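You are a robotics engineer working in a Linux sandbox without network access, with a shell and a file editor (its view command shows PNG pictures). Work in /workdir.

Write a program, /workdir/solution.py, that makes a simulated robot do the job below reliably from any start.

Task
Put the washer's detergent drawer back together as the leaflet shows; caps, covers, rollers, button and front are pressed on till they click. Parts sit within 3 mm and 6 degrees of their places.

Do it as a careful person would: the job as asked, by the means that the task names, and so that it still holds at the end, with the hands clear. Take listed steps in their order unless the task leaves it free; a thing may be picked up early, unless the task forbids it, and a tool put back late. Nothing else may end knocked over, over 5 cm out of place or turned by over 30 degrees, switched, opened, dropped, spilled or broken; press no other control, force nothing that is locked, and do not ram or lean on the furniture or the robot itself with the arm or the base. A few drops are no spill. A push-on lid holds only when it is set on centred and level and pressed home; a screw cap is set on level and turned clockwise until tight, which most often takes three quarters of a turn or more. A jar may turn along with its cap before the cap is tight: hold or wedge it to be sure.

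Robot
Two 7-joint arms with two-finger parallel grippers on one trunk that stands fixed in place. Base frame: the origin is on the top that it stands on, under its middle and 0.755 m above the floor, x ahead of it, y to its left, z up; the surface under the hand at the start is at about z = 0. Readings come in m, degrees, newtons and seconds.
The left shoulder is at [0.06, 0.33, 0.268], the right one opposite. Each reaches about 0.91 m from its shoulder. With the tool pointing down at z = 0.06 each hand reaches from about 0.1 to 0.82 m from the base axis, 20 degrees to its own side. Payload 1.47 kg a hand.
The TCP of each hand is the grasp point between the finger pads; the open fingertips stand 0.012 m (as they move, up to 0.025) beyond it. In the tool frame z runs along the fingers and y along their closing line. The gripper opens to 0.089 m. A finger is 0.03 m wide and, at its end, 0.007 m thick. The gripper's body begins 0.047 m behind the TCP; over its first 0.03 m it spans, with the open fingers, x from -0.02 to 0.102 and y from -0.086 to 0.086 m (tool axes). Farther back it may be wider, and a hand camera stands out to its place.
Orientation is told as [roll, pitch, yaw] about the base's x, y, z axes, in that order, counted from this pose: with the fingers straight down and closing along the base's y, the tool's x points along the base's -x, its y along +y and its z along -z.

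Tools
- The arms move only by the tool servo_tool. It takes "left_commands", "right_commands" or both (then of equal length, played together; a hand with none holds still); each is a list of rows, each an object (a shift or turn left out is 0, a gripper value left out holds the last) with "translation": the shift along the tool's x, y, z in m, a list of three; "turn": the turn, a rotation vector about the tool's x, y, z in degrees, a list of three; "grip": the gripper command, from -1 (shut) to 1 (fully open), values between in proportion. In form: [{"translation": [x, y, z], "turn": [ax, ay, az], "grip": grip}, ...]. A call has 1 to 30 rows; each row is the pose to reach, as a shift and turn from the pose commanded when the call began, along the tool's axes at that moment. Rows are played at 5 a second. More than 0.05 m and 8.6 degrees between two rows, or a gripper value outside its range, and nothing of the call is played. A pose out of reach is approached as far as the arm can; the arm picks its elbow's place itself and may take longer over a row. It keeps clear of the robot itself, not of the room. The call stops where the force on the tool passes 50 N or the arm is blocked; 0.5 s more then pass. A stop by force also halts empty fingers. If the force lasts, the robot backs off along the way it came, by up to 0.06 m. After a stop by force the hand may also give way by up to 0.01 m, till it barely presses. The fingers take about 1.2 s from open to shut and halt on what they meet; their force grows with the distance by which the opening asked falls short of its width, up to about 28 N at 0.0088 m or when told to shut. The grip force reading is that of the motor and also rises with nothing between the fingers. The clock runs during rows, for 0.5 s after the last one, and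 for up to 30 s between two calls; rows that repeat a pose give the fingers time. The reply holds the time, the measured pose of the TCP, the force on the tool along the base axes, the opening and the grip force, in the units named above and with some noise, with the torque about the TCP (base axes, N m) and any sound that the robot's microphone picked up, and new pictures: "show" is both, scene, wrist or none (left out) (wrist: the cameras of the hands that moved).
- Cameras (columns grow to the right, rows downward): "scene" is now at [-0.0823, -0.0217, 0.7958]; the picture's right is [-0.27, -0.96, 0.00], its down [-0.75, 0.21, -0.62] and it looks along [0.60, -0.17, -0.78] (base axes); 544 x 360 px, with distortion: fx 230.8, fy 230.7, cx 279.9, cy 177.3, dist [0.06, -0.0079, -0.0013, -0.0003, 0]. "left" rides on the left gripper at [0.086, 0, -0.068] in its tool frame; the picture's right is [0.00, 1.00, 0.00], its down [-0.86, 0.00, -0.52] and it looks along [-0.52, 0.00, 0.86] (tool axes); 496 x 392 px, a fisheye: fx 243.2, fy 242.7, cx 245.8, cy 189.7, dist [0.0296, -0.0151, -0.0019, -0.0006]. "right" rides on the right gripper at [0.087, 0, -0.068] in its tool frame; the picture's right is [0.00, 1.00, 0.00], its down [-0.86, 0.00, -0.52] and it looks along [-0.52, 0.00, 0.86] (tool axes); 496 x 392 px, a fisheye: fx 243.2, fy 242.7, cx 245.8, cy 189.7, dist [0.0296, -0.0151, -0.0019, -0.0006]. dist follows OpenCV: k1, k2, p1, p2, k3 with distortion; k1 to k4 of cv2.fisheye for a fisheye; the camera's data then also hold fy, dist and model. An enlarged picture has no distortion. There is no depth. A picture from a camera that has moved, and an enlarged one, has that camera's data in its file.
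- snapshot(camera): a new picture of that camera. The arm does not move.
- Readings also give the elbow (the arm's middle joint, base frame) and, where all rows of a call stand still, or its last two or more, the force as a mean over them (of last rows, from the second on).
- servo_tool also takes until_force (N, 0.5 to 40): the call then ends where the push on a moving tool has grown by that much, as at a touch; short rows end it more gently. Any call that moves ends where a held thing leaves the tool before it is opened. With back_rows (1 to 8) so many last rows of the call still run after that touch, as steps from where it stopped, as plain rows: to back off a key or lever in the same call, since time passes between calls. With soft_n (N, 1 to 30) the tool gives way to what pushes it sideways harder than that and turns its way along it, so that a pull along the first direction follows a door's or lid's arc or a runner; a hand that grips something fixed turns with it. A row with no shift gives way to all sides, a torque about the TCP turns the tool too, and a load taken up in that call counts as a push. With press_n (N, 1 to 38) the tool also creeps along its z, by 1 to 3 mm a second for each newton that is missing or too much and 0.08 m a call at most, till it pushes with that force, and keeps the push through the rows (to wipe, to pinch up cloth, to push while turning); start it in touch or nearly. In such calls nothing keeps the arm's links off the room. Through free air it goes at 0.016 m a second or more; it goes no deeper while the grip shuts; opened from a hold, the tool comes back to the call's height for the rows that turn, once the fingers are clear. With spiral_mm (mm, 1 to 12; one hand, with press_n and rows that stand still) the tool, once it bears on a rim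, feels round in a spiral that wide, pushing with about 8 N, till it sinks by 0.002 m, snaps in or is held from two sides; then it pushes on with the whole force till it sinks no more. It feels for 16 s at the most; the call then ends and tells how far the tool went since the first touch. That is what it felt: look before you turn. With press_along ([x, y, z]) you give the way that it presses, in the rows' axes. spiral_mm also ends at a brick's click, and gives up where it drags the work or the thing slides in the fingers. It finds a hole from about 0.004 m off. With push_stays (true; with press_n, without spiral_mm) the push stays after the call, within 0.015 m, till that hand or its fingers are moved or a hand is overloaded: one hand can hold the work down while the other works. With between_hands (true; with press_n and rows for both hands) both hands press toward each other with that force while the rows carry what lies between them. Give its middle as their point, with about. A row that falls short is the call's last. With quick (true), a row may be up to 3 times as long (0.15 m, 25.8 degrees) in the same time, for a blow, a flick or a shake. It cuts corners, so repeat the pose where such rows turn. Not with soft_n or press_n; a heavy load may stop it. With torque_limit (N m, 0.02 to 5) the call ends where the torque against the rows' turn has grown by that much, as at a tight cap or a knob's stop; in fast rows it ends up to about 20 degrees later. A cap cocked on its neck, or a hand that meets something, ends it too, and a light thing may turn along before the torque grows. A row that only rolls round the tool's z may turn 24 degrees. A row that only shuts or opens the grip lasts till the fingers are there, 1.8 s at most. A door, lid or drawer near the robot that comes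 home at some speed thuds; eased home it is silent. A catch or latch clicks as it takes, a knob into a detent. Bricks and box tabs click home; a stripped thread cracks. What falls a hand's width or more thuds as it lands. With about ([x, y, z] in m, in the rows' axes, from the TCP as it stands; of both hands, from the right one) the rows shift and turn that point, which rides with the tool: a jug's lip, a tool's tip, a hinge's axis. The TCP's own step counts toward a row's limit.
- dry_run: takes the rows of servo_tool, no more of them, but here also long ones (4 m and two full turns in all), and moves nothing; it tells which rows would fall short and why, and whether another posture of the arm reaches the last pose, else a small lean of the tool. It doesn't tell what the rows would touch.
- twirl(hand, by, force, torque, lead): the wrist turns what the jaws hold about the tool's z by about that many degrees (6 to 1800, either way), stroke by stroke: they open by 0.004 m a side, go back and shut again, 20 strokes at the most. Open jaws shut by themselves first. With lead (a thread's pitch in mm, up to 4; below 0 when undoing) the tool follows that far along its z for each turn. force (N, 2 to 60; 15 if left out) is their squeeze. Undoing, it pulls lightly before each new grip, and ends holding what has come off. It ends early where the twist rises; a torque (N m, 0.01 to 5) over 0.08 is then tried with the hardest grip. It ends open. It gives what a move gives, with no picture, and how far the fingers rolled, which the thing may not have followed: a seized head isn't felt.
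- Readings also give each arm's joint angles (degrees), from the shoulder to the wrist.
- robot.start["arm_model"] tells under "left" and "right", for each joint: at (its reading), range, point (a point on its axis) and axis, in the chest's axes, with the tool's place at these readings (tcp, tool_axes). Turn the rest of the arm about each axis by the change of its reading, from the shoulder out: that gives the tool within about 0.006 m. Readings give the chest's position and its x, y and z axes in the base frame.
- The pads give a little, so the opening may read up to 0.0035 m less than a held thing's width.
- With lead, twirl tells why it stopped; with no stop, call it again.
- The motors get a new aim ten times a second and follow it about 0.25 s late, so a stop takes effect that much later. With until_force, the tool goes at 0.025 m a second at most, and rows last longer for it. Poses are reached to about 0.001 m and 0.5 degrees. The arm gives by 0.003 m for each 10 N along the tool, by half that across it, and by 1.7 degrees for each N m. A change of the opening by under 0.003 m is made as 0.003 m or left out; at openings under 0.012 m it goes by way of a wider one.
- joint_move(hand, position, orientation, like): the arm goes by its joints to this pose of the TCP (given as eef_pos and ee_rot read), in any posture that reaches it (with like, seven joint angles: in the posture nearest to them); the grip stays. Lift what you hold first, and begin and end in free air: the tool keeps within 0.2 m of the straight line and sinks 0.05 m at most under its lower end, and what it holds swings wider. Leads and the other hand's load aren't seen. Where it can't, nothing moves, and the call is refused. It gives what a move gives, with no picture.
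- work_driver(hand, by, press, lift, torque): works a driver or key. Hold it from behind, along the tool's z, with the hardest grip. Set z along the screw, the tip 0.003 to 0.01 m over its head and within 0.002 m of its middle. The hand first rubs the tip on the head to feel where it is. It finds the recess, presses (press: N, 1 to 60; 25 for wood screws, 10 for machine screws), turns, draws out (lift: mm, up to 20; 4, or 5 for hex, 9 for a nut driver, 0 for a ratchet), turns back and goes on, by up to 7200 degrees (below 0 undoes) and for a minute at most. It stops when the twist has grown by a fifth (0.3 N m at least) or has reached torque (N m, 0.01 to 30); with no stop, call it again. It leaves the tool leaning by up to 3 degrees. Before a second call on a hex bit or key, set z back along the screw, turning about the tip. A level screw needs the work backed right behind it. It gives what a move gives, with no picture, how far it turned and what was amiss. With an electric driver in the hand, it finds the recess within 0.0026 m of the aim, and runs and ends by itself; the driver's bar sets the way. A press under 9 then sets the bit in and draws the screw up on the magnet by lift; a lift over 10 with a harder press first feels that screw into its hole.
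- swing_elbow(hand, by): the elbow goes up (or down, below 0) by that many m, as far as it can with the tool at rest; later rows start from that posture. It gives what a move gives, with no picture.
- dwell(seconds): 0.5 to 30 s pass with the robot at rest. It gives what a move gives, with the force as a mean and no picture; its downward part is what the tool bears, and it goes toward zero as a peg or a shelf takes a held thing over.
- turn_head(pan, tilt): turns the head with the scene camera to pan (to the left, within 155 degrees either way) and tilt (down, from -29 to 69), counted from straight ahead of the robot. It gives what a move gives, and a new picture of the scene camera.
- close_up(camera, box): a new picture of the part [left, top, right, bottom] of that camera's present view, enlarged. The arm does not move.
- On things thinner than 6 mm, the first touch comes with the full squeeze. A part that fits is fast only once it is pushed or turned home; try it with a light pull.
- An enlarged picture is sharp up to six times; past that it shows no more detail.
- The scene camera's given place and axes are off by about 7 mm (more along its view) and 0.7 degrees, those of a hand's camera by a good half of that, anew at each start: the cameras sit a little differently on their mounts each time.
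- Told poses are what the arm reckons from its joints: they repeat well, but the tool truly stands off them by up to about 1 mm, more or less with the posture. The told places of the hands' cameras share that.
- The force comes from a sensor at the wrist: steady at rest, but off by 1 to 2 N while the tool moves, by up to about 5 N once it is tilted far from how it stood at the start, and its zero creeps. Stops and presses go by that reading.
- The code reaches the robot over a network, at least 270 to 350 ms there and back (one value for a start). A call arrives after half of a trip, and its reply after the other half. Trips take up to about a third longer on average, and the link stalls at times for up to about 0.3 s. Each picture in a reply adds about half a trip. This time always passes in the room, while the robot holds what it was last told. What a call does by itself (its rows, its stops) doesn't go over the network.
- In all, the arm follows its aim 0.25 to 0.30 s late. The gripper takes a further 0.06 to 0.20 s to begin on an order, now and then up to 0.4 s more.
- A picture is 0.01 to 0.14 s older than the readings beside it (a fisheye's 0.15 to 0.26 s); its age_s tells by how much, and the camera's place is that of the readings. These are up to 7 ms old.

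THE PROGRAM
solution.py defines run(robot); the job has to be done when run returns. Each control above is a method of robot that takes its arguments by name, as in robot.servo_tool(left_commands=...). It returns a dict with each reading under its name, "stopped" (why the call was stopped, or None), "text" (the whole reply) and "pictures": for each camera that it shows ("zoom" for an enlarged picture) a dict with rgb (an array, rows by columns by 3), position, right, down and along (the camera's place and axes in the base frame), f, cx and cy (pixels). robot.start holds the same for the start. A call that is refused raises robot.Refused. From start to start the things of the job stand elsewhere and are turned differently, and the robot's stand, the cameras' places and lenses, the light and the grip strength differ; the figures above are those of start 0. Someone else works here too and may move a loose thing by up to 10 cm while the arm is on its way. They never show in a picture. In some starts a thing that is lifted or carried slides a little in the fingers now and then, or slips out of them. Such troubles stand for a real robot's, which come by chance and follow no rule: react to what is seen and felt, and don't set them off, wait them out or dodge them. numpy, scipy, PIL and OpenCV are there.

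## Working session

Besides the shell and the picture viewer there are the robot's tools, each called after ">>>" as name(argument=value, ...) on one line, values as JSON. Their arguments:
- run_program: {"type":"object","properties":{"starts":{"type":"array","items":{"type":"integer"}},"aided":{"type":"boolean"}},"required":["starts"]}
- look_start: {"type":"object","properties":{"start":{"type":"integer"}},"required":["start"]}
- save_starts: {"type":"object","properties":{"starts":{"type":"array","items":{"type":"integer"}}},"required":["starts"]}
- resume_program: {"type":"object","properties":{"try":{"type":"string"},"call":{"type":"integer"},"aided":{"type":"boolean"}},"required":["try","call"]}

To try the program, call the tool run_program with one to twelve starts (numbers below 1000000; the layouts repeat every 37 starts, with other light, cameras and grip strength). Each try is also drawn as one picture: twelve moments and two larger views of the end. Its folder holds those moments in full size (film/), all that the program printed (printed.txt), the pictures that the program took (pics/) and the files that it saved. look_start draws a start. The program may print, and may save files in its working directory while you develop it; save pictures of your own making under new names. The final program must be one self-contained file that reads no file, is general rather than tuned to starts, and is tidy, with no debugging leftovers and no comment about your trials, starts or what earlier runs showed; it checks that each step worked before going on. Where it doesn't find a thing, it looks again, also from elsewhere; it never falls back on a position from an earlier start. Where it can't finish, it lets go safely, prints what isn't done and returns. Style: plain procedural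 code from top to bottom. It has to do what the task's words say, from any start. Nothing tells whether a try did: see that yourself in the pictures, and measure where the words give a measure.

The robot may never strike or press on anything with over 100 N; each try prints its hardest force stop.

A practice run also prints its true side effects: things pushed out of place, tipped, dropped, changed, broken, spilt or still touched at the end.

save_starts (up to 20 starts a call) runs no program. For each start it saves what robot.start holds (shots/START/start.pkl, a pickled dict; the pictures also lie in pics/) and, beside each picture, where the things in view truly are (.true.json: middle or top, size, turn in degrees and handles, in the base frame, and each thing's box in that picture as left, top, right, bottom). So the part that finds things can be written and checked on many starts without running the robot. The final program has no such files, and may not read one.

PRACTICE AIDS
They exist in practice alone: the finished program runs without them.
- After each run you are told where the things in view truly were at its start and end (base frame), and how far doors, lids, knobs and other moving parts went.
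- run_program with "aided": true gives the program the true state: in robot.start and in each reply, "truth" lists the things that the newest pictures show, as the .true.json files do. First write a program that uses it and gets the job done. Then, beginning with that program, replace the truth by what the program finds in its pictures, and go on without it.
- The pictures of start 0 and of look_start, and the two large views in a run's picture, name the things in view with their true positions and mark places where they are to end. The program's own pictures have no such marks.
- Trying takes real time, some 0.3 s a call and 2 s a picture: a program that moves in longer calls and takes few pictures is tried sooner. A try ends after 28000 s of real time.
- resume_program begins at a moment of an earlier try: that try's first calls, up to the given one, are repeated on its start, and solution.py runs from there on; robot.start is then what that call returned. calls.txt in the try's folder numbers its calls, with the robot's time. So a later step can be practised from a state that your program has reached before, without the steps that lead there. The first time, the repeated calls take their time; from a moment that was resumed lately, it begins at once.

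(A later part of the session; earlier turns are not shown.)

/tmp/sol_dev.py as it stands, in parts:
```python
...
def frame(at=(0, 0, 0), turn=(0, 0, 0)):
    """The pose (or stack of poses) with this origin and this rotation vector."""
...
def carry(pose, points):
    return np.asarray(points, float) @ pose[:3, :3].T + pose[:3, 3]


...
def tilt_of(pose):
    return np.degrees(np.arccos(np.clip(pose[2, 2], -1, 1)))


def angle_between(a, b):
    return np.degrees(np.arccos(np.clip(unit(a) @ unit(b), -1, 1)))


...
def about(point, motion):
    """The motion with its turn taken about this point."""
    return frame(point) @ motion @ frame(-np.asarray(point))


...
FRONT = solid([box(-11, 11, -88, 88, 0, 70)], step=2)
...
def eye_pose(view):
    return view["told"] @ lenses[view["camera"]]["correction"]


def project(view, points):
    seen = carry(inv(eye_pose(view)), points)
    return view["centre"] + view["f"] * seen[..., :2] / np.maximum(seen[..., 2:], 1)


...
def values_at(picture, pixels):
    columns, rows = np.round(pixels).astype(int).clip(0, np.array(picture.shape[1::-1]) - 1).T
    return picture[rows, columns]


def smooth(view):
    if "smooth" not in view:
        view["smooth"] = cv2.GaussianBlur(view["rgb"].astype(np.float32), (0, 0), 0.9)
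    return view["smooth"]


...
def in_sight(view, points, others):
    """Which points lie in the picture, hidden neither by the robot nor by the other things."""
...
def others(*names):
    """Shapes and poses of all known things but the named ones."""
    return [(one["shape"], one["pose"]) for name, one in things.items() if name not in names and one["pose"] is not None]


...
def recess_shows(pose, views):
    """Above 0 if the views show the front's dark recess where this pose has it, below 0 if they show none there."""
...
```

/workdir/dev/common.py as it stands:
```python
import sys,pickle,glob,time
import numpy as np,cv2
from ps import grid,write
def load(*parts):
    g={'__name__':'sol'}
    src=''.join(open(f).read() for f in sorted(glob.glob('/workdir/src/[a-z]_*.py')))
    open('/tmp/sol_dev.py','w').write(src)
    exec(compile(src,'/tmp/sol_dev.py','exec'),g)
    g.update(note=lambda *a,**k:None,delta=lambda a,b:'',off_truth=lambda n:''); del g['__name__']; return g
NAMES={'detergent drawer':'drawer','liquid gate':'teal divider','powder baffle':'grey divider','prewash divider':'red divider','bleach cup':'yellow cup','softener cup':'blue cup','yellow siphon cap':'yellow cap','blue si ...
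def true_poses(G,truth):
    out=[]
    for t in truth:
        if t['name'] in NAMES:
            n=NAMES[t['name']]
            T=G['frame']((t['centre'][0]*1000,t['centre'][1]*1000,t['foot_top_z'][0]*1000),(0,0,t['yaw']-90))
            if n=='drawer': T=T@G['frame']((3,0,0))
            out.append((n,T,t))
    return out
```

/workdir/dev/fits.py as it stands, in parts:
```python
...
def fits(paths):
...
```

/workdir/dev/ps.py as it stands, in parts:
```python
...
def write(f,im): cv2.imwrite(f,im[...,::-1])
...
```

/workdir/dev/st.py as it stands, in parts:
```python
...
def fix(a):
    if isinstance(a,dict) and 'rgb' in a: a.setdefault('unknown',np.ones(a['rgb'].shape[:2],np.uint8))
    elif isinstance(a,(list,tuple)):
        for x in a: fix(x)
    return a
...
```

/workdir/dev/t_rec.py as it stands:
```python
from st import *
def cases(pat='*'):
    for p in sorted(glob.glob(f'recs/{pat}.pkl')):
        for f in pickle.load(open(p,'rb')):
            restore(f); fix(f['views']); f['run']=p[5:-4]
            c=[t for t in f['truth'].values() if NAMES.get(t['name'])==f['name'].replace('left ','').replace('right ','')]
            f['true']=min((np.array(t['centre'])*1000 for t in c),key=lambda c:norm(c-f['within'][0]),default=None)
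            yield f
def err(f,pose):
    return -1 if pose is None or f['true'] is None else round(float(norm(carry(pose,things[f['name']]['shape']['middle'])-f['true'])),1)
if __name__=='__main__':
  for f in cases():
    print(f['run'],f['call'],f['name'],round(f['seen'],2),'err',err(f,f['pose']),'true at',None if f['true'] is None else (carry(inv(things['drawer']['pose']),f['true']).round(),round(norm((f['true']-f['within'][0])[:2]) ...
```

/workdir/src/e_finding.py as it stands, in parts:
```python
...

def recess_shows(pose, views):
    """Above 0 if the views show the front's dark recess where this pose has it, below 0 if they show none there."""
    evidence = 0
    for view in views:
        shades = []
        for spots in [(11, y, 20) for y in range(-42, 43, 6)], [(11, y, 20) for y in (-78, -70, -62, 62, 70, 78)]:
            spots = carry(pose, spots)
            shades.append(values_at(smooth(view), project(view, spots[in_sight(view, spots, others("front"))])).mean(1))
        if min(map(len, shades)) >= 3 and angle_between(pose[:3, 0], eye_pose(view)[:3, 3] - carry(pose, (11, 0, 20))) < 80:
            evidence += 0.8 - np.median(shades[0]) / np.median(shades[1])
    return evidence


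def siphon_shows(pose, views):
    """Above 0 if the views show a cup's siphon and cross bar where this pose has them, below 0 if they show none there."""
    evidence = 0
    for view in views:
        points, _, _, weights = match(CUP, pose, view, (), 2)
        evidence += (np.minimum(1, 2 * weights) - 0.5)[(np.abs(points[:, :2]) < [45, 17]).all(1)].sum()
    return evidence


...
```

```bash
cd /workdir; awk '$1>=700 && $1<=1200' runs/035_start34/log.txt | grep -v -E "press|recognised|TEXT" | cut -c1-190 | head -80
```

```text
701 1821 front seen 0.91 [-0.6 -0.1 -0.7 0.1 -0.3 -0.6] off [0.2, 1.6, 0.0] yaw 0.1 tilt 0 [ 485. -458.   76.    0.   -0.    0.   91.] 22 <d66>
704 1828 front down False False [0.2 0.1 -0.2 0.0 0.3 -0.2]
705 1830 front gripped 22.1 [-1.9 -0.7 -0.5]
707 1837 CHAOS front 10 [ 662. -216.  162.]
708 1839 MISHAP front chaos drop [ 662. -216.  160.]
712 1846 drawer 0.87 [0.1 -0.1 -0.1 0.1 0.1 -0.0]
719 1860 front inspected [ 662. -215.   20.] 0.83 off [-1.1, 1.3, 2.3] yaw 21.7 tilt 96 <d67>
719 1860 front plan False 46
723 1900 front seen 0.73 [1.9 0.1 0.2 0.1 -0.4 1.0] off [-1.1, 1.3, 2.3] yaw 21.7 tilt 96 [ 722. -301.   39.   60.  -22.    0.  243.] 70 <d68>
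726 1907 front down False False [-0.2 0.5 0.2 0.1 0.2 -0.3]
727 1909 front gripped 70.1 [-1.8 -1.  -0.2]
730 1920 front set down [-0.4 0.5 -0.5 -0.1 -0.2 -0.0] [ 669. -263.   97.  -20.   11.    0.  240.] 90
736 1931 drawer 0.82 [-0.3 -0.1 -0.2 -0.0 0.0 0.1]
743 1945 front inspected [ 657. -283.   20.] 0.63 off [-0.7, 0.8, 0.0] yaw -0.8 tilt 90 <d69>
743 1945 front plan False 106
747 1985 front seen 0.87 [0.3 0.2 -0.3 -0.1 0.5 -0.0] off [-0.7, 0.8, 0.0] yaw -0.8 tilt 90 [ 667. -265.   91.  -22.   13.    0.  240.] 70 <d70>
750 1992 front down False False [-0.5 -0.3 0.2 -0.2 -0.1 -0.1]
751 1994 front gripped 70.1 [-1.8 -1.  -0.8]
754 2005 front set down [-0.4 0.2 0.1 -0.1 -0.2 -0.1] [ 627. -421.   97.   12.   22.   -0.  150.] 90
760 2017 drawer 0.81 [0.1 -0.2 0.2 -0.1 -0.0 0.0]
767 2032 front inspected [ 608. -410.   20.] 0.7 off [-0.5, 1.8, 0.0] yaw 25.2 tilt 90 <d71>
767 2032 front plan False 120
771 2069 front seen 0.9 [-0.7 -0.9 -0.3 0.1 -0.1 -0.1] off [-0.5, 1.8, 0.0] yaw 25.2 tilt 90 [ 629. -368.  124.  -48.   27.    0.   61.] 22 <d72>
774 2076 front down False False [-0.2 0.2 0.1 0.1 0.1 -0.0]
775 2078 front gripped 22.1 [-2.  -1.3 -0.8]
778 2090 front set down [-0.8 -0.4 -0.9 0.1 -0.1 -0.1] [ 608. -472.   87.   34.    0.   -0.   90.] 1
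784 2100 drawer 0.82 [-0.2 0.1 0.0 -0.0 0.0 -0.0]
791 2115 front inspected [ 609. -441.   20.] 0.81 off [-0.8, 1.3, 0.0] yaw 0.1 tilt 180 <d73>
791 2115 front plan True 0
795 2138 front seen 0.9 [-0.9 0.1 0.1 0.2 0.6 -0.1] off [-0.8, 1.3, 0.0] yaw 0.1 tilt 180 [ 608. -441.   76.   -0.   -1.    0.   90.] 22 <d74>
798 2145 front down False False [-0.0 0.4 -0.1 -0.1 -0.1 0.1]
799 2147 front gripped 22.1 [-1.8 -0.9 -0.6]
803 2156 drawer 0.81 [0.0 -0.5 0.0 -0.0 0.0 -0.0]
806 2158 drawer 0.81 [-0.2 -0.2 -0.3 0.0 0.1 0.2]
807 2158 head 0.9 [0.0 0.0 0.0 -0.0 0.1 -0.0]
807 2158 front in hand [0.88, 0.88] [2.2 -0.3 -0.4 -0.2 -0.1 -0.1] <d75>
810 2166 front enter [0. 0. 0.] [-0.0 0.3 0.6 -0.0 0.0 -0.1] [-1.7 -0.9 -0.5]
813 2170 front enter [1.3 0.7 0. ] [0.4 0.4 0.6 -0.0 0.1 -0.1] [-2.3 -1.3  0. ]
816 2174 front enter [0.  1.5 0. ] [0.3 0.3 0.8 -0.0 0.0 -0.1] [-1.7 -1.1 -0.3]
819 2178 front enter [-1.3  0.7  0. ] [0.3 -0.0 0.6 -0.0 0.0 -0.1] [-2.1 -1.2  0. ]
822 2182 front enter [-1.3 -0.8  0. ] [0.4 0.6 0.7 -0.0 0.0 -0.1] [-1.9 -0.9 -0.3]
825 2187 front enter [-0.  -1.5  0. ] [-0.0 0.7 0.7 -0.0 0.0 -0.1] [-2.3 -1.  -0.1]
828 2191 front enter [ 1.3 -0.8  0. ] [0.2 -0.0 0.6 -0.0 0.0 -0.1] [-1.9 -0.9 -0.4]
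832 2196 drawer 0.82 [-1.8 0.4 0.2 0.1 0.1 -0.2]
835 2198 drawer 0.8 [0.5 -0.3 -0.2 -0.0 0.1 0.2]
836 2198 head 0.89 [0.0 0.0 0.0 0.0 -0.0 -0.0]
836 2198 front in hand [0.87, 0.87] [-0.2 0.2 0.2 -0.2 0.0 0.0] <d76>
839 2205 front enter [0. 0. 0.] [0.1 0.4 1.2 -0.0 0.0 -0.1] [-2.  -0.5 -0.2]
842 2209 front enter [1.6 1.5 0. ] [-0.0 0.5 0.9 0.1 0.0 -0.1] [-2.  -0.5 -0.6]
845 2213 front enter [-0.5  2.1  0. ] [-0.2 -0.1 1.1 0.2 0.0 -0.1] [-2.1 -1.1 -0.2]
848 2218 front enter [-2.1  0.6  0. ] [-0.3 0.0 1.0 0.2 0.0 -0.1] [-2.3 -0.8  0. ]
851 2222 front enter [-1.6 -1.5  0. ] [-0.4 0.4 0.9 0.2 0.0 -0.1] [-1.7 -0.5 -0.4]
854 2226 front enter [ 0.5 -2.1  0. ] [-0.7 0.6 0.9 0.2 0.0 -0.1] [-2.3 -0.8 -0.2]
857 2230 front enter [ 2.1 -0.6  0. ] [-1.3 0.4 0.9 0.2 0.0 -0.1] [-2.2 -1.  -0.6]
861 2235 drawer 0.75 [-3.6 -0.0 -0.1 0.1 0.1 -0.2]
864 2237 drawer 0.77 [0.2 -0.2 0.2 -0.1 -0.1 0.1]
865 2237 head 0.89 [0.0 0.0 0.0 0.0 -0.0 -0.0]
865 2237 front in hand [0.89, 0.89] [0.3 -0.4 -0.1 -0.1 -0.0 -0.0] <d77>
868 2244 front enter [0. 0. 0.] [-0.8 -0.3 0.8 0.0 -0.1 -0.1] [-2. -1.  0.]
871 2248 front enter [1.6 2.3 0. ] [-0.7 0.2 0.9 0.1 -0.1 -0.1] [-2.1 -0.8 -0.3]
874 2252 front enter [-1.2  2.5  0. ] [-1.3 -0.2 0.7 0.1 -0.1 -0.1] [-2.3 -0.9  0.4]
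877 2257 front enter [-2.8  0.2  0. ] [-1.0 0.1 1.0 0.1 -0.1 -0.1] [-2.5 -0.8 -0.3]
880 2260 front enter [-1.6 -2.3  0. ] [-1.5 0.6 0.6 0.1 -0.1 -0.1] [-2.3 -0.8 -0.3]
883 2264 front enter [ 1.2 -2.5  0. ] [-1.9 0.7 0.8 0.1 -0.1 -0.1] [-2.5 -1.2 -0.1]
886 2268 front enter [ 2.8 -0.2  0. ] [-1.6 0.3 0.7 0.1 -0.1 -0.1] [-2.3 -0.8 -0.1]
888 2272 MISHAP front it doesn't go in [ 699. -163.  160.]
892 2283 front set down [-0.5 -0.5 -0.2 -0.0 0.1 -0.1] [556.  98.  76.   0.   0.  -0. 210.] 0
896 2289 drawer 0.83 [-4.0 0.2 -0.3 0.0 -0.1 -0.1]
903 2303 front inspected [557. 100.  20.] 0.76 off [-1.2, 1.4, 0.0] yaw 0.0 tilt 180 <d78>
903 2303 front plan False 25
907 2328 front seen 0.9 [-0.2 -0.7 -0.2 0.1 -0.8 -0.0] off [-1.2, 1.4, 0.0] yaw 0.0 tilt 180 [544.  94.  88.  28. -47.   0. 210.] 22 <d79>
910 2335 front down False False [0.4 0.1 0.2 -0.1 0.1 0.0]
911 2337 front gripped 22.3 [-2.5 -1.  -0.1]
914 2350 front set down [-0.4 -0.4 -0.1 -0.0 -0.0 0.2] [583.  58. 108.  29.  17.  -0. 120.] 91
920 2362 drawer 0.83 [0.2 0.1 0.3 0.0 -0.1 0.0]
927 2376 front inspected [560. 100.  20.] 0.66 off [-0.9, 0.4, 0.0] yaw 33.4 tilt 90 <d80>
927 2376 front plan True 62
932 2418 front seen 0.84 [-1.0 0.6 0.2 -0.1 1.4 0.1] off [-0.9, 0.4, 0.0] yaw 33.4 tilt 90 [582.  61. 112.  56.  33.  -0. 301.] 22 <d81>
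935 2425 front down False False [0.1 -0.3 0.0 0.1 -0.0 -0.0]
936 2428 front gripped 22.1 [-2.1 -1.7 -0.3]
```

```bash
cd /workdir/dev; cat > t_fr.py <<'EOF'
from t_rec import *
ims=[]
for f in cases('035_start34'):
    if f['name']=='front':
        pose=f['pose']; sh=FRONT
        poses=[pose @ about(sh["middle"], frame(turn=180 * axis)) for axis in (0 * X, X, Y, Z)]
        print(f['call'],round(tilt_of(pose)),[[round(float(recess_shows(p,[v])),2) for v in f['views']] for p in poses])
        row=[]
        for v in f['views']:
            im=np.clip(v['rgb']*1.5,0,255).astype(np.uint8)
            if angle_between(pose[:3, 0], eye_pose(v)[:3, 3] - carry(pose, (11, 0, 20))) < 80:
              for u in project(v,carry(pose,[(11,y,20) for y in list(range(-42,43,6))+[-78,-70,-62,62,70,78]])).round().astype(int): cv2.circle(im,tuple(u),2,(255,0,255),-1)
            row.append(cv2.resize(im,(330,330),interpolation=cv2.INTER_AREA))
        ims.append(np.hstack(row+[np.zeros((330,330,3),np.uint8)]*(3-len(row))))
cv2.imwrite('a.png',np.hstack([np.vstack(ims[:4]),np.vstack(ims[4:8])])[...,::-1])
EOF
python3 t_fr.py
```

```text
719 84 [[0.0, 0.0, 0.0], [0.0, 0.0, 0.0], [-0.12, -0.18, -0.15], [-0.2, -0.2, -0.19]]
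743 90 [[0.0, 0.0, 0.18], [0.0, 0.0, -0.11], [-0.3, -0.29, 0.0], [-0.49, -0.5, 0.0]]
767 90 [[0.0, 0.0, 0.0], [0.0, 0.0, 0.0], [-0.26, 0.0, 0.0], [-0.25, 0.0, 0.0]]
791 0 [[0.0, 0.0, 0.0], [0.0, 0.0, 0.0], [-0.16, 0.0, 0.0], [-0.17, 0.0, 0.0]]
903 180 [[0.0, 0.0, 0.25], [0.0, 0.0, -0.03], [0.0, -0.21, 0.0], [0.0, -0.21, 0.0]]
927 90 [[0.0, 0.0, 0.0], [0.0, 0.0, 0.0], [-0.24, 0.0, 0.0], [-0.24, 0.0, 0.0]]
1040 180 [[0.21, 0.0, 0.0], [-0.06, 0.0, 0.0], [0.0, 0.0, 0.0], [0.0, 0.0, 0.0]]
1066 90 [[0.17, 0.0, 0.0], [-0.07, 0.0, 0.0], [0.0, 0.0, 0.0], [0.0, 0.0, 0.0]]
```

View /workdir/dev/a.png

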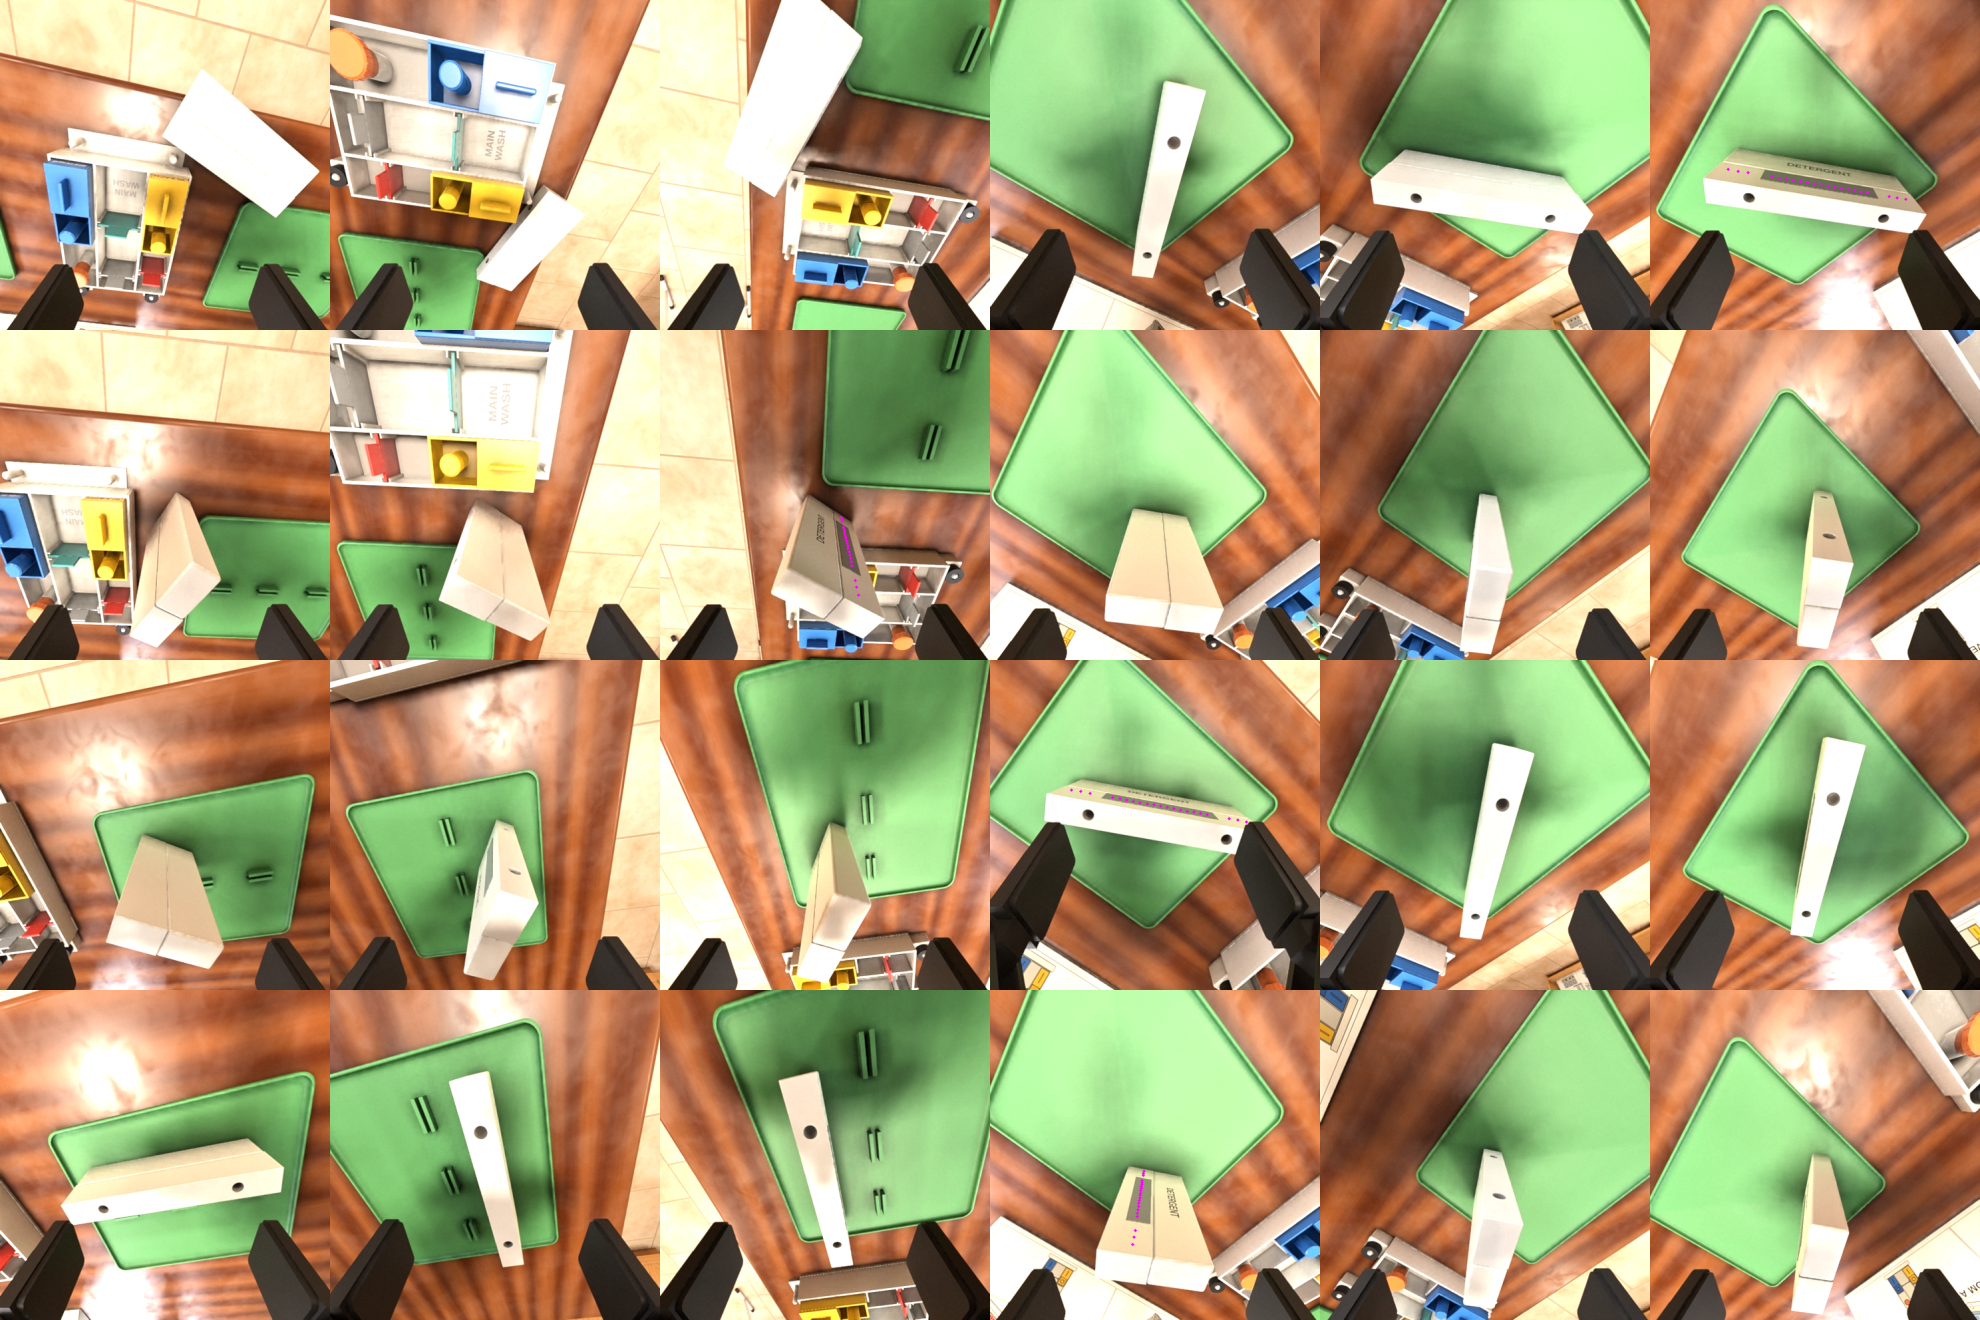

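```bash
cd /workdir; python3 - <<'EOF'
p='src/e_finding.py'; s=open(p).read()
old=s[s.index('def recess_shows('):s.index('def siphon_shows(')]
new='''def hollows_show(pose, views):
    """Above 0 if the views show the front's dark recess and peg holes where this pose has them, below 0 if they show none there."""
    recess = X, [(11, y, 20) for y in range(-42, 43, 6)], [(11, y, 20) for y in (-78, -70, -62, 62, 70, 78)]
    holes = [(-Z, [(x, y + step, 0) for x in (-1, 1) for step in (-1.5, 0, 1.5)], [(0, y + step, 0) for step in (-20, -14, 14, 20)]) for y in (-55, 55)]
    evidence = 0
    for facing, dark, light in [recess] + holes:
        for view in views:
            shades = [values_at(smooth(view), project(view, spots[in_sight(view, spots, others("front"))])).mean(1)
                      for spots in (carry(pose, dark), carry(pose, light))]
            if min(map(len, shades)) >= 3 and angle_between(pose[:3, :3] @ facing, eye_pose(view)[:3, 3] - carry(pose, np.mean(dark, 0))) < 80:
                evidence += 0.8 - np.median(shades[0]) / np.median(shades[1])
    return evidence


'''
s=s.replace(old,new).replace('recess_shows','hollows_show')
open(p,'w').write(s)
EOF
cd dev; cat > t_fr.py <<'EOF'
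from t_rec import *
for f in cases('*'):
    if f['name']=='front' and 0<=err(f,f['pose'])<8:
        pose=f['pose']; sh=FRONT
        poses=[pose @ about(sh["middle"], frame(turn=180 * axis)) for axis in (0 * X, X, Y, Z)]
        print(f['run'],f['call'],round(tilt_of(pose)),[[round(float(hollows_show(p,[v])),2) for v in f['views']] for p in poses])
EOF
python3 t_fr.py; grep -n recess_shows *.py | head
cat > t_fr2.py <<'EOF'
from fits import *
from st import fix
for p in sorted(glob.glob('../runs/033_start*/calls.pkl')):
    for f in fits([p]):
        if f['name']=='front' and not f['held'] and f['seen']>0.4:
            pose=f['pose']; fix(f['views'])
            print(f['run'],f['call'],[round(float(hollows_show(pose @ about(FRONT["middle"], frame(turn=180 * axis)),f['views'])),2) for axis in (0 * X, X, Y, Z)])
EOF
python3 t_fr2.py
```

```text
035_start34 719 84 [[0.0, 0.0, 0.0], [0.0, 0.58, 0.0], [-0.12, 0.4, -0.15], [-0.2, -0.2, -0.19]]
035_start34 743 90 [[0.0, 0.0, 0.18], [-0.19, 0.0, -0.11], [-0.5, -0.29, 0.0], [-0.49, -0.5, 0.0]]
035_start34 767 90 [[0.0, 0.0, -0.42], [0.0, -0.34, 0.0], [-0.26, -0.34, 0.0], [-0.25, 0.0, -0.42]]
035_start34 791 0 [[0.0, 0.0, 0.0], [1.07, 1.09, 1.25], [0.91, 1.09, 1.25], [-0.17, 0.0, 0.0]]
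035_start34 903 180 [[1.05, 1.11, 1.38], [0.0, 0.0, -0.03], [0.0, -0.21, 0.0], [1.05, 0.91, 1.13]]
035_start34 927 90 [[0.0, -0.44, 0.0], [0.0, 0.0, 0.27], [-0.24, 0.0, 0.27], [-0.24, -0.44, 0.0]]
035_start34 1040 180 [[1.4, 1.2, 1.09], [-0.06, 0.0, 0.0], [0.0, 0.0, 0.0], [1.19, 1.2, 1.09]]
035_start34 1066 90 [[0.17, 0.25, 0.0], [-0.07, 0.0, -0.42], [0.0, 0.0, -0.42], [0.0, 0.25, 0.0]]
033_start1000 391 [0.0, -0.81, -1.02, -0.27]
033_start1000 419 [0.0, -0.62, -0.99, 0.0]
033_start1000 426 [0.0, -0.31, -2.27, 0.0]
033_start1001 420 [0.0, -0.86, -1.08, -0.24]
033_start1001 448 [0.0, -0.62, -0.97, 0.0]
033_start1001 455 [0.0, -1.22, -3.7, 0.0]
033_start1002 467 [0.0, -0.58, -0.72, -0.15]
033_start1002 495 [0.0, -0.66, -0.66, 0.0]
033_start1002 502 [0.0, -0.69, -4.42, 0.0]
033_start1004 375 [0.0, -0.78, -1.03, -0.35]
033_start1004 402 [0.0, -0.81, -1.05, 0.0]
033_start1004 409 [0.0, -1.23, -3.57, 0.0]
033_start1005 428 [0.0, -0.86, -1.07, -0.23]
033_start1005 456 [0.0, -0.63, -1.35, 0.0]
033_start1005 463 [0.0, -1.25, -4.91, 0.0]
033_start1006 468 [0.0, -0.9, -1.09, -0.13]
033_start1006 496 [0.0, -0.81, -0.81, 0.0]
033_start1006 503 [0.0, -0.88, -4.74, 0.0]
033_start1007 373 [0.0, -0.53, -0.72, -0.24]
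033_start1007 401 [0.0, -0.63, -1.04, 0.0]
033_start1007 408 [0.0, -1.14, -3.76, 0.0]
033_start1009 372 [0.0, -0.82, -1.03, -0.24]
033_start1009 399 [0.0, -0.63, -0.63, 0.0]
033_start1009 406 [0.0, -0.36, -3.71, 0.0]
033_start1010 436 [0.0, -0.82, -0.98, -0.15]
033_start1010 464 [0.0, -0.63, -1.31, 0.0]
033_start1010 471 [0.0, -1.25, -5.67, 0.0]
033_start1011 398 [0.0, -0.76, -0.9, -0.15]
033_start1011 426 [0.0, -0.62, -0.86, 0.0]
033_start1011 433 [0.0, -0.65, -3.77, 0.0]
033_start1015 371 [0.0, -0.73, -0.87, -0.2]
033_start1015 427 [0.0, -0.82, -0.94, 0.0]
033_start1015 434 [0.0, -1.0, -3.57, 0.0]
033_start1017 420 [0.0, -0.9, -1.1, -0.17]
033_start1017 448 [0.0, -0.82, -1.18, 0.0]
033_start1017 455 [0.0, -1.59, -4.29, 0.0]
```

```bash
cd /workdir/dev; cat > t_fr3.py <<'EOF'
from t_rec import *
ims=[]
for f in cases('035_start34'):
    if f['name']=='front' and f['call'] in (767,927,743,1066):
        pose=f['pose']
        for p in (pose,pose @ about(FRONT["middle"], frame(turn=180 * X))):
          for v in f['views']:
            for y in (-55,55):
                ang=angle_between(-p[:3,2], eye_pose(v)[:3, 3] - carry(p, (0,y,0)))
                if ang<85:
                    u=project(v,carry(p,[(0,y,0)]))[0]; sh=values_at(smooth(v),project(v,carry(p,[(x,y+s,0) for x in (-2,0,2) for s in (-3,-1.5,0,1.5,3)]))).mean(1)
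                    li=values_at(smooth(v),project(v,carry(p,[(0,y+s,0) for s in (-20,-14,14,20)]))).mean(1)
                    print(f['call'],p is pose,y,round(ang),np.percentile(sh,[0,25,50]).round()/np.median(li).round())
                    im=cv2.resize(v['rgb'],None,fx=5,fy=5,interpolation=cv2.INTER_CUBIC); c=(u*5+2).astype(int); cv2.circle(im,tuple(c),2,(255,0,255),-1)
                    im=cv2.copyMakeBorder(im,90,90,90,90,0); ims.append(im[c[1]:c[1]+180,c[0]:c[0]+180])
while len(ims)%8: ims.append(0*ims[0])
cv2.imwrite('a.png',np.vstack([np.hstack(ims[i:i+8]) for i in range(0,len(ims),8)])[...,::-1])
EOF
python3 t_fr3.py
```

```text
743 True -55 83 [0.72139303 0.79104478 0.86567164]
743 False -55 81 [0.9921875 1.0234375 1.0390625]
743 False 55 75 [0.9858156 0.9929078 0.9929078]
743 False 55 83 [0.97959184 0.99319728 1.        ]
767 True -55 78 [0.9673913  1.         1.01086957]
767 True 55 69 [1.         1.         1.00970874]
767 False -55 70 [0.69426752 0.88535032 1.01273885]
767 False 55 79 [0.9084507  0.94366197 0.99295775]
927 True -55 66 [1. 1. 1.]
927 True 55 77 [1.0141844  1.0212766  1.03546099]
927 False -55 78 [0.70588235 0.75630252 0.78991597]
927 False 55 69 [0.3984375 0.5078125 0.5703125]
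1066 True -55 78 [0.61702128 0.69503546 0.77304965]
1066 True 55 69 [0.38554217 0.51807229 0.60843373]
1066 False -55 67 [1. 1. 1.]
1066 False 55 77 [0.99186992 1.00813008 1.02439024]
```

View /workdir/dev/a.png

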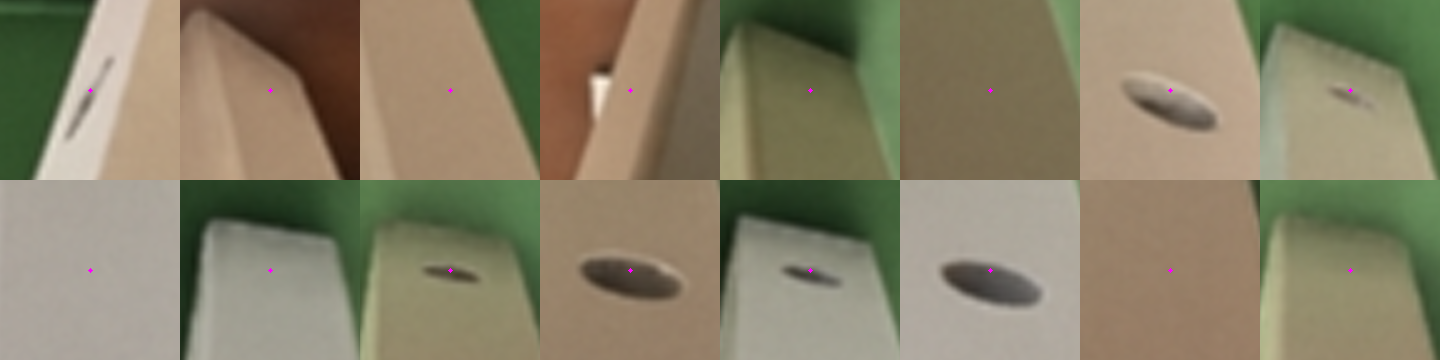

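```bash
cd /workdir; python3 - <<'EOF'
p='src/e_finding.py'; s=open(p).read()
old=s[s.index('def hollows_show('):s.index('def siphon_shows(')]
new='''def hollows_show(pose, views):
    """Above 0 if the views show the front's dark recess and peg holes where this pose has them, below 0 if they show none there."""
    hollows = [(X, np.median, [(11, y, 20) for y in range(-42, 43, 6)], [(11, y, 20) for y in (-78, -70, -62, 62, 70, 78)])]
    hollows += [(-Z, np.min, [(x, y + step, 0) for x in (-2, 0, 2) for step in range(-4, 5, 2)],
                 [(0, y + step, 0) for step in (-20, -14, 14, 20)]) for y in (-55, 55)]
    evidence = 0
    for facing, darkness, dark, light in hollows:
        for view in views:
            shades = [values_at(smooth(view), project(view, spots[in_sight(view, spots, others("front"))])).mean(1)
                      for spots in (carry(pose, dark), carry(pose, light))]
            if min(map(len, shades)) >= 3 and angle_between(pose[:3, :3] @ facing, eye_pose(view)[:3, 3] - carry(pose, np.mean(dark, 0))) < 80:
                evidence += 0.85 - darkness(shades[0]) / np.median(shades[1])
    return evidence


'''
s=s.replace(old,new)
open(p,'w').write(s)
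EOF
cd dev; python3 t_fr.py; python3 t_fr2.py | awk 'NR%3==1'; awk '$1>=340 && $1<=375' ../runs/035_start29/log.txt | cut -c1-220; grep -E "^(34[5-9]|35[0-3])\b" ../runs/035_start29/calls.txt | cut -c1-200
```

```text
035_start34 719 84 [[0.0, 0.0, 0.0], [0.0, 0.9, 0.0], [-0.07, 0.77, -0.1], [-0.15, -0.15, -0.14]]
035_start34 743 90 [[0.0, 0.0, 0.23], [-0.14, 0.0, -0.06], [-0.39, -0.24, 0.0], [-0.44, -0.45, 0.0]]
035_start34 767 90 [[0.0, 0.0, -0.26], [0.0, 0.24, 0.0], [-0.21, 0.24, 0.0], [-0.2, 0.0, -0.26]]
035_start34 791 0 [[0.0, 0.0, 0.0], [1.45, 1.28, 1.39], [1.33, 1.28, 1.39], [-0.12, 0.0, 0.0]]
035_start34 903 180 [[1.29, 1.41, 1.77], [0.0, 0.0, 0.02], [0.0, -0.16, 0.0], [1.29, 1.25, 1.46]]
035_start34 927 90 [[0.0, -0.3, 0.0], [0.0, 0.0, 0.58], [-0.19, 0.0, 0.58], [-0.19, -0.3, 0.0]]
035_start34 1040 180 [[1.7, 1.39, 1.23], [-0.01, 0.0, 0.0], [0.0, 0.0, 0.0], [1.44, 1.39, 1.23]]
035_start34 1066 90 [[0.22, 0.71, 0.0], [-0.02, 0.0, -0.27], [0.0, 0.0, -0.27], [0.0, 0.71, 0.0]]
033_start1000 391 [0.0, -0.43, -0.59, -0.22]
033_start1001 420 [0.0, -0.46, -0.63, -0.19]
033_start1002 467 [0.0, -0.28, -0.37, -0.1]
033_start1004 375 [0.0, -0.47, -0.67, -0.3]
033_start1005 428 [0.0, -0.54, -0.7, -0.18]
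033_start1006 468 [0.0, -0.54, -0.67, -0.08]
033_start1007 373 [0.0, -0.15, -0.29, -0.19]
033_start1009 372 [0.0, -0.53, -0.69, -0.19]
033_start1010 436 [0.0, -0.45, -0.56, -0.1]
033_start1011 398 [0.0, -0.43, -0.51, -0.1]
033_start1015 371 [0.0, -0.42, -0.51, -0.15]
033_start1017 420 [0.0, -0.59, -0.73, -0.12]
340 855 blue cap recognised 0.91 [0.91, 0.91, 0.91, 0.91, 0.77]
340 855 blue cap inspected [ 529. -128.   20.] 0.91 off [-1.1, -0.7, 0.0] yaw 0.6 tilt 90 <d36>
340 855 blue cap plan False 65
344 889 blue cap seen 0.96 [0.5 -0.1 0.4 0.0 -0.0 -0.3] off [-1.1, -0.7, 0.0] yaw 0.6 tilt 90 [556. -41.  30. -23.   9.   0. 249.] 18.0 <d37>
348 898 blue cap down True True [-0.0 -0.3 0.3 -0.1 0.0 -0.0]
349 899 blue cap gripped 17.6 [-0.1  0.2 -0.3]
351 STOP stopped in row 17 (right hand): the arm was blocked (upper arm on something outside); the commanded pose is now the measured one
351 907 MISHAP blue cap stopped in row 17 (right hand): the arm was blocked (upper arm on something outside); the commanded pose is now the measured one [457.  50. 148.]
354 912 SWUNG [  99. -205. -128.] [ 20. -65.  -2.] [-0.1 1.0 -0.6 0.1 -0.1 -0.0] chest position: [-0.0001, -0.0001, 0.268] chest axes: [[1.0, 0.0, 0.0], [0.0, 1.0, 0.0], [0.0, 0.0, 1.0]] head pan, tilt: [-16.0, 52.0] har
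356 917 blue cap set down [-0.1 0.2 -0.2 0.2 0.0 -0.2] [459.  54.  46.  64.  -0.   0. 270.] 1
360 925 drawer 0.9 [0.1 -0.0 0.0 0.0 -0.1 0.0]
367 939 blue cap recognised 0.94 [0.94]
367 939 blue cap inspected [459.  74.  20.] 0.94 off [-0.3, -0.5, 0.0] yaw -82.6 tilt 0 <d38>
367 939 blue cap plan True 0
371 946 blue cap seen 0.96 [0.0 -0.0 0.2 0.1 0.0 -0.1] off [-0.3, -0.5, 0.0] yaw -82.6 tilt 0 [458.  72.  77.   0.  -0.   0. 223.] 18 <d39>
374 953 blue cap down False False [-0.0 -0.0 0.2 -0.2 -0.1 -0.1]
375 955 blue cap gripped 18.1 [ 0.3 -0.1 -0.5]
345 855.5 s close_up
346 881.2 s dry_run
347 886.8 s servo_tool
348 887.1 s close_up
349 889.1 s servo_tool
350 889.5 s close_up
351 891.8 s servo_tool
352 893.6 s servo_tool
353 895.8 s servo_tool
```

```bash
cd /workdir; sed -i 's|evidence += 0.85 - darkness(shades\[0\]) / np.median(shades\[1\])|evidence += 0.85 - shade(spots[0]) / shade(spots[1])|' src/e_finding.py; python3 - <<'EOF'
p='src/e_finding.py'; s=open(p).read()
old=s[s.index('def hollows_show('):s.index('def siphon_shows(')]
new='''def hollows_show(pose, views):
    """Above 0 if the views show the front's dark recess and peg holes where this pose has them, below 0 if they show none there."""
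    hollows = [(X, np.median, [(11, y, 20) for y in range(-42, 43, 6)], [(11, y, 20) for y in (-78, -70, -62, 62, 70, 78)])]
    hollows += [(-Z, np.min, [(x, y + step, 0) for x in (-2, 0, 2) for step in range(-4, 5, 2)],
                 [(x, y + step, 0) for x in (-2, 2) for step in (-13, 13)]) for y in (-55, 55)]
    evidence = 0
    for facing, measure, dark, light in hollows:
        for view in views:
            shades = [values_at(smooth(view), project(view, spots[in_sight(view, spots, others("front"))])).mean(1)
                      for spots in (carry(pose, dark), carry(pose, light))]
            if min(map(len, shades)) >= 3 and angle_between(pose[:3, :3] @ facing, eye_pose(view)[:3, 3] - carry(pose, np.mean(dark, 0))) < 80:
                evidence += 0.85 - measure(shades[0]) / measure(shades[1])
    return evidence


'''
s=s.replace(old,new)
open(p,'w').write(s)
EOF
cd dev; python3 t_fr.py; python3 t_fr2.py | awk 'NR%3==1'; cat ../src/h_leaflet.py
```

```text
035_start34 719 84 [[0.0, 0.0, 0.0], [0.0, 0.83, 0.0], [-0.07, 0.7, -0.1], [-0.15, -0.15, -0.14]]
035_start34 743 90 [[0.0, 0.0, 0.23], [-0.15, 0.0, -0.06], [-0.4, -0.24, 0.0], [-0.44, -0.45, 0.0]]
035_start34 767 90 [[0.0, 0.0, -0.4], [0.0, 0.14, 0.0], [-0.21, 0.14, 0.0], [-0.2, 0.0, -0.4]]
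035_start34 791 0 [[0.0, 0.0, 0.0], [1.45, 1.27, 1.39], [1.33, 1.27, 1.39], [-0.12, 0.0, 0.0]]
035_start34 903 180 [[1.25, 1.4, 1.74], [0.0, 0.0, 0.02], [0.0, -0.16, 0.0], [1.25, 1.25, 1.44]]
035_start34 927 90 [[0.0, -0.42, 0.0], [0.0, 0.0, 0.52], [-0.19, 0.0, 0.52], [-0.19, -0.42, 0.0]]
035_start34 1040 180 [[1.38, 1.38, 1.21], [-0.01, 0.0, 0.0], [0.0, 0.0, 0.0], [1.12, 1.38, 1.21]]
035_start34 1066 90 [[0.22, 0.66, 0.0], [-0.02, 0.0, -0.36], [0.0, 0.0, -0.36], [0.0, 0.66, 0.0]]
033_start1000 391 [0.0, -0.79, -0.95, -0.22]
033_start1001 420 [0.0, -3.32, -3.49, -0.19]
033_start1002 467 [0.0, -0.83, -0.93, -0.1]
033_start1004 375 [0.0, -0.55, -0.75, -0.3]
033_start1005 428 [0.0, -0.84, -1.0, -0.18]
033_start1006 468 [0.0, -1.2, -1.33, -0.08]
033_start1007 373 [0.0, -0.99, -1.13, -0.19]
033_start1009 372 [0.0, -0.93, -1.09, -0.19]
033_start1010 436 [0.0, -0.68, -0.79, -0.1]
033_start1011 398 [0.0, -0.69, -0.77, -0.1]
033_start1015 371 [0.0, -0.48, -0.57, -0.15]
033_start1017 420 [0.0, -0.83, -0.97, -0.12]


# ---------------------------------------------------------------------------------- the leaflet

# The leaflet is a board on a foot. Its x runs down the page to the foot, its z out of the page.
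LEAFLET_PLACE = frame((275, 0, 133), 60 * Y)    # upright, in the free space between the arms
SIDES = {"left": 1, "right": -1}


def search_leaflet(camera, point, slopes, heights):
    """The pose at which the camera sees most of the leaflet's board near the point, at about one of these slopes; else None."""
    view, found = look(camera, point, 380), []
    attitudes = [spin(yaw) @ frame(turn=slope * Y) for slope in slopes for yaw in range(-48, 49, 6)]
    for pose in candidates(LEAFLET, "white", view, heights, lambda sight: attitudes, [0], (), (point, 200), 5):
        for slack in [20, 20, 20, 5, 5, 5], [6, 6, 6, 2, 2, 2]:
            pose, seen = fit(LEAFLET, "white", pose, [view], slack)
        if abs(pose[2, 3] - np.mean(heights)) < 40:
            found.append((pose, seen * min(1, len(outline(LEAFLET, pose, view)[0]) / (0.5 * len(LEAFLET["points"])))))
    pose, seen = best(found)
    things["leaflet"]["pose"] = pose if seen > 0.77 else None
    note("leaflet", [round(entry[1], 2) for entry in found], pose is not None and (pose[:3, 3].round(), turn_of(pose).round()), draw=(view, ["leaflet"]))
    return things["leaflet"]["pose"]


def find_leaflet():
    """The leaflet's pose, fallen over the work or standing before it; None if it is seen in neither way."""
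    fallen = SWEEP[0] + 90 * Z, (-25, -35, -45), (105, 135)
    board = search_leaflet("scene", *fallen)
    for spot in np.array([(330, -170, 133), (330, -20, 133)]):
        if board is None:
            travel(viewpoint(spot, 430, 180, 40, -19))
            board = search_leaflet(HAND, spot, (60,), (133,))
    if board is None:
        travel(viewpoint(fallen[0], 430, 180, 5))
        board = search_leaflet(HAND, *fallen)
    return board


def beside_leaflet(hand, board, gap):
    """The tool pose at which the sides of both open fingers stand this far from the board's edge, their tips slanting under it."""
    side = SIDES[hand]
    return board @ frame((55, side * (210 + gap), -4), -10 * side * X) @ tool_pose((0, 15 * side, -6), 90)


def between(start, end, share):
    """The pose at this share of the way from one pose to another."""
    change = inv(start) @ end
    return start @ frame(share * change[:3, 3], share * turn_of(change))


def move_beside(start, end, count, **options):
    """Moves both hands from one (board's pose, gap) to another in so many rows."""
    way = [(between(start[0], end[0], share), start[1] + share * (end[1] - start[1])) for share in np.minimum(1, np.arange(1, count + 3) / count)]
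    return play({hand: [beside_leaflet(hand, *step) for step in way] for hand in SIDES}, **options)


def stand_leaflet_up(board):
    """Takes the leaflet between both hands, lifts it off the work and stands it upright between the arms."""
    gap, above = 35, board @ frame(60 * Z)
    for hand in SIDES:
        move(hand, aloft(beside_leaflet(hand, above, gap), 340), width=70)
        trim_aim(hand)
        if move(hand, beside_leaflet(hand, above, gap), pace=5, until_force=8):
            raise RuntimeError("a hand has met something over it")
    if move_beside((above, gap), (board, gap), 12, until_force=6):
        raise RuntimeError("a hand has met something beside it")
    idle = {hand: force(hand) for hand in SIDES}
    move_beside((board, gap), (board, -12), 20, until_force=5)
    gap = np.mean([side * (aims[hand] - beside_leaflet(hand, board, 0))[:3, 3] @ board[:3, 1] for hand, side in SIDES.items()])
    note("touched", gap)
    if abs(gap) > 9:
        raise RuntimeError("it isn't between the hands")
    for goal in board, aloft(board, 285), frame((380, 0, 285), 60 * Y), raised(LEAFLET_PLACE, 100), raised(LEAFLET_PLACE, 30):
        start, change = board, inv(board) @ goal
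        count = 5 if goal is board else int(np.ceil(max(norm(change[:3, 3]) / 35, norm(turn_of(change)) / 9)))
        for share in np.arange(1, count + 1) / count:
            squeeze = np.mean([side * (force(hand) - idle[hand]) @ board[:3, 1] for hand, side in SIDES.items()])
            if squeeze < 3 and goal is not start:
                raise RuntimeError("it has slipped from between the hands")
            step = between(start, goal, share), gap - 0.17 * np.clip(14 - squeeze, -12, 12)
            note("carry", round(squeeze, 1), round(gap, 1), board[:3, 3].round(), force("left"), force("right"), link["left_elbow"], link["right_elbow"])
            move_beside((board, gap), step, 10)
            board, gap = step
    move_beside((board, gap), (raised(board, -60), gap), 20, until_force=4)
    board = raised(board, np.mean([aims[hand][2, 3] - beside_leaflet(hand, board, gap)[2, 3] for hand in SIDES]))
    note("stood", board[:3, 3].round(), force("left"), force("right"))
    move_beside((board, gap), (board, 15), 15)


def park(hand):
    """Takes the hand aside and up, out of the head's view of the work."""
    spot = tool_pose((430, SIDES[hand] * 500, 340), 180)
    if offset(spot, aims[hand]) > 10:
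        aside = frame(30 * SIDES[hand] * Y) @ aims[hand]
        move(hand, aside, aloft(aside, 360), spot, pace=25)
        trim_aim(hand)


def clear_leaflet():
    """Notes where the leaflet stands. If it has fallen over the work, stands it up first."""
    things["leaflet"] = thing(LEAFLET, "white", 180)
    for _ in range(5):
        try:
            for hand in SIDES:
                park(hand)
            board = find_leaflet()
            if board is None or board[0, 3] < 330:
                return
            park(HAND)
            stand_leaflet_up(board)
        except RuntimeError as mishap:
            print(f"leaflet: {mishap}")
    raise RuntimeError("the leaflet is in the way")
```

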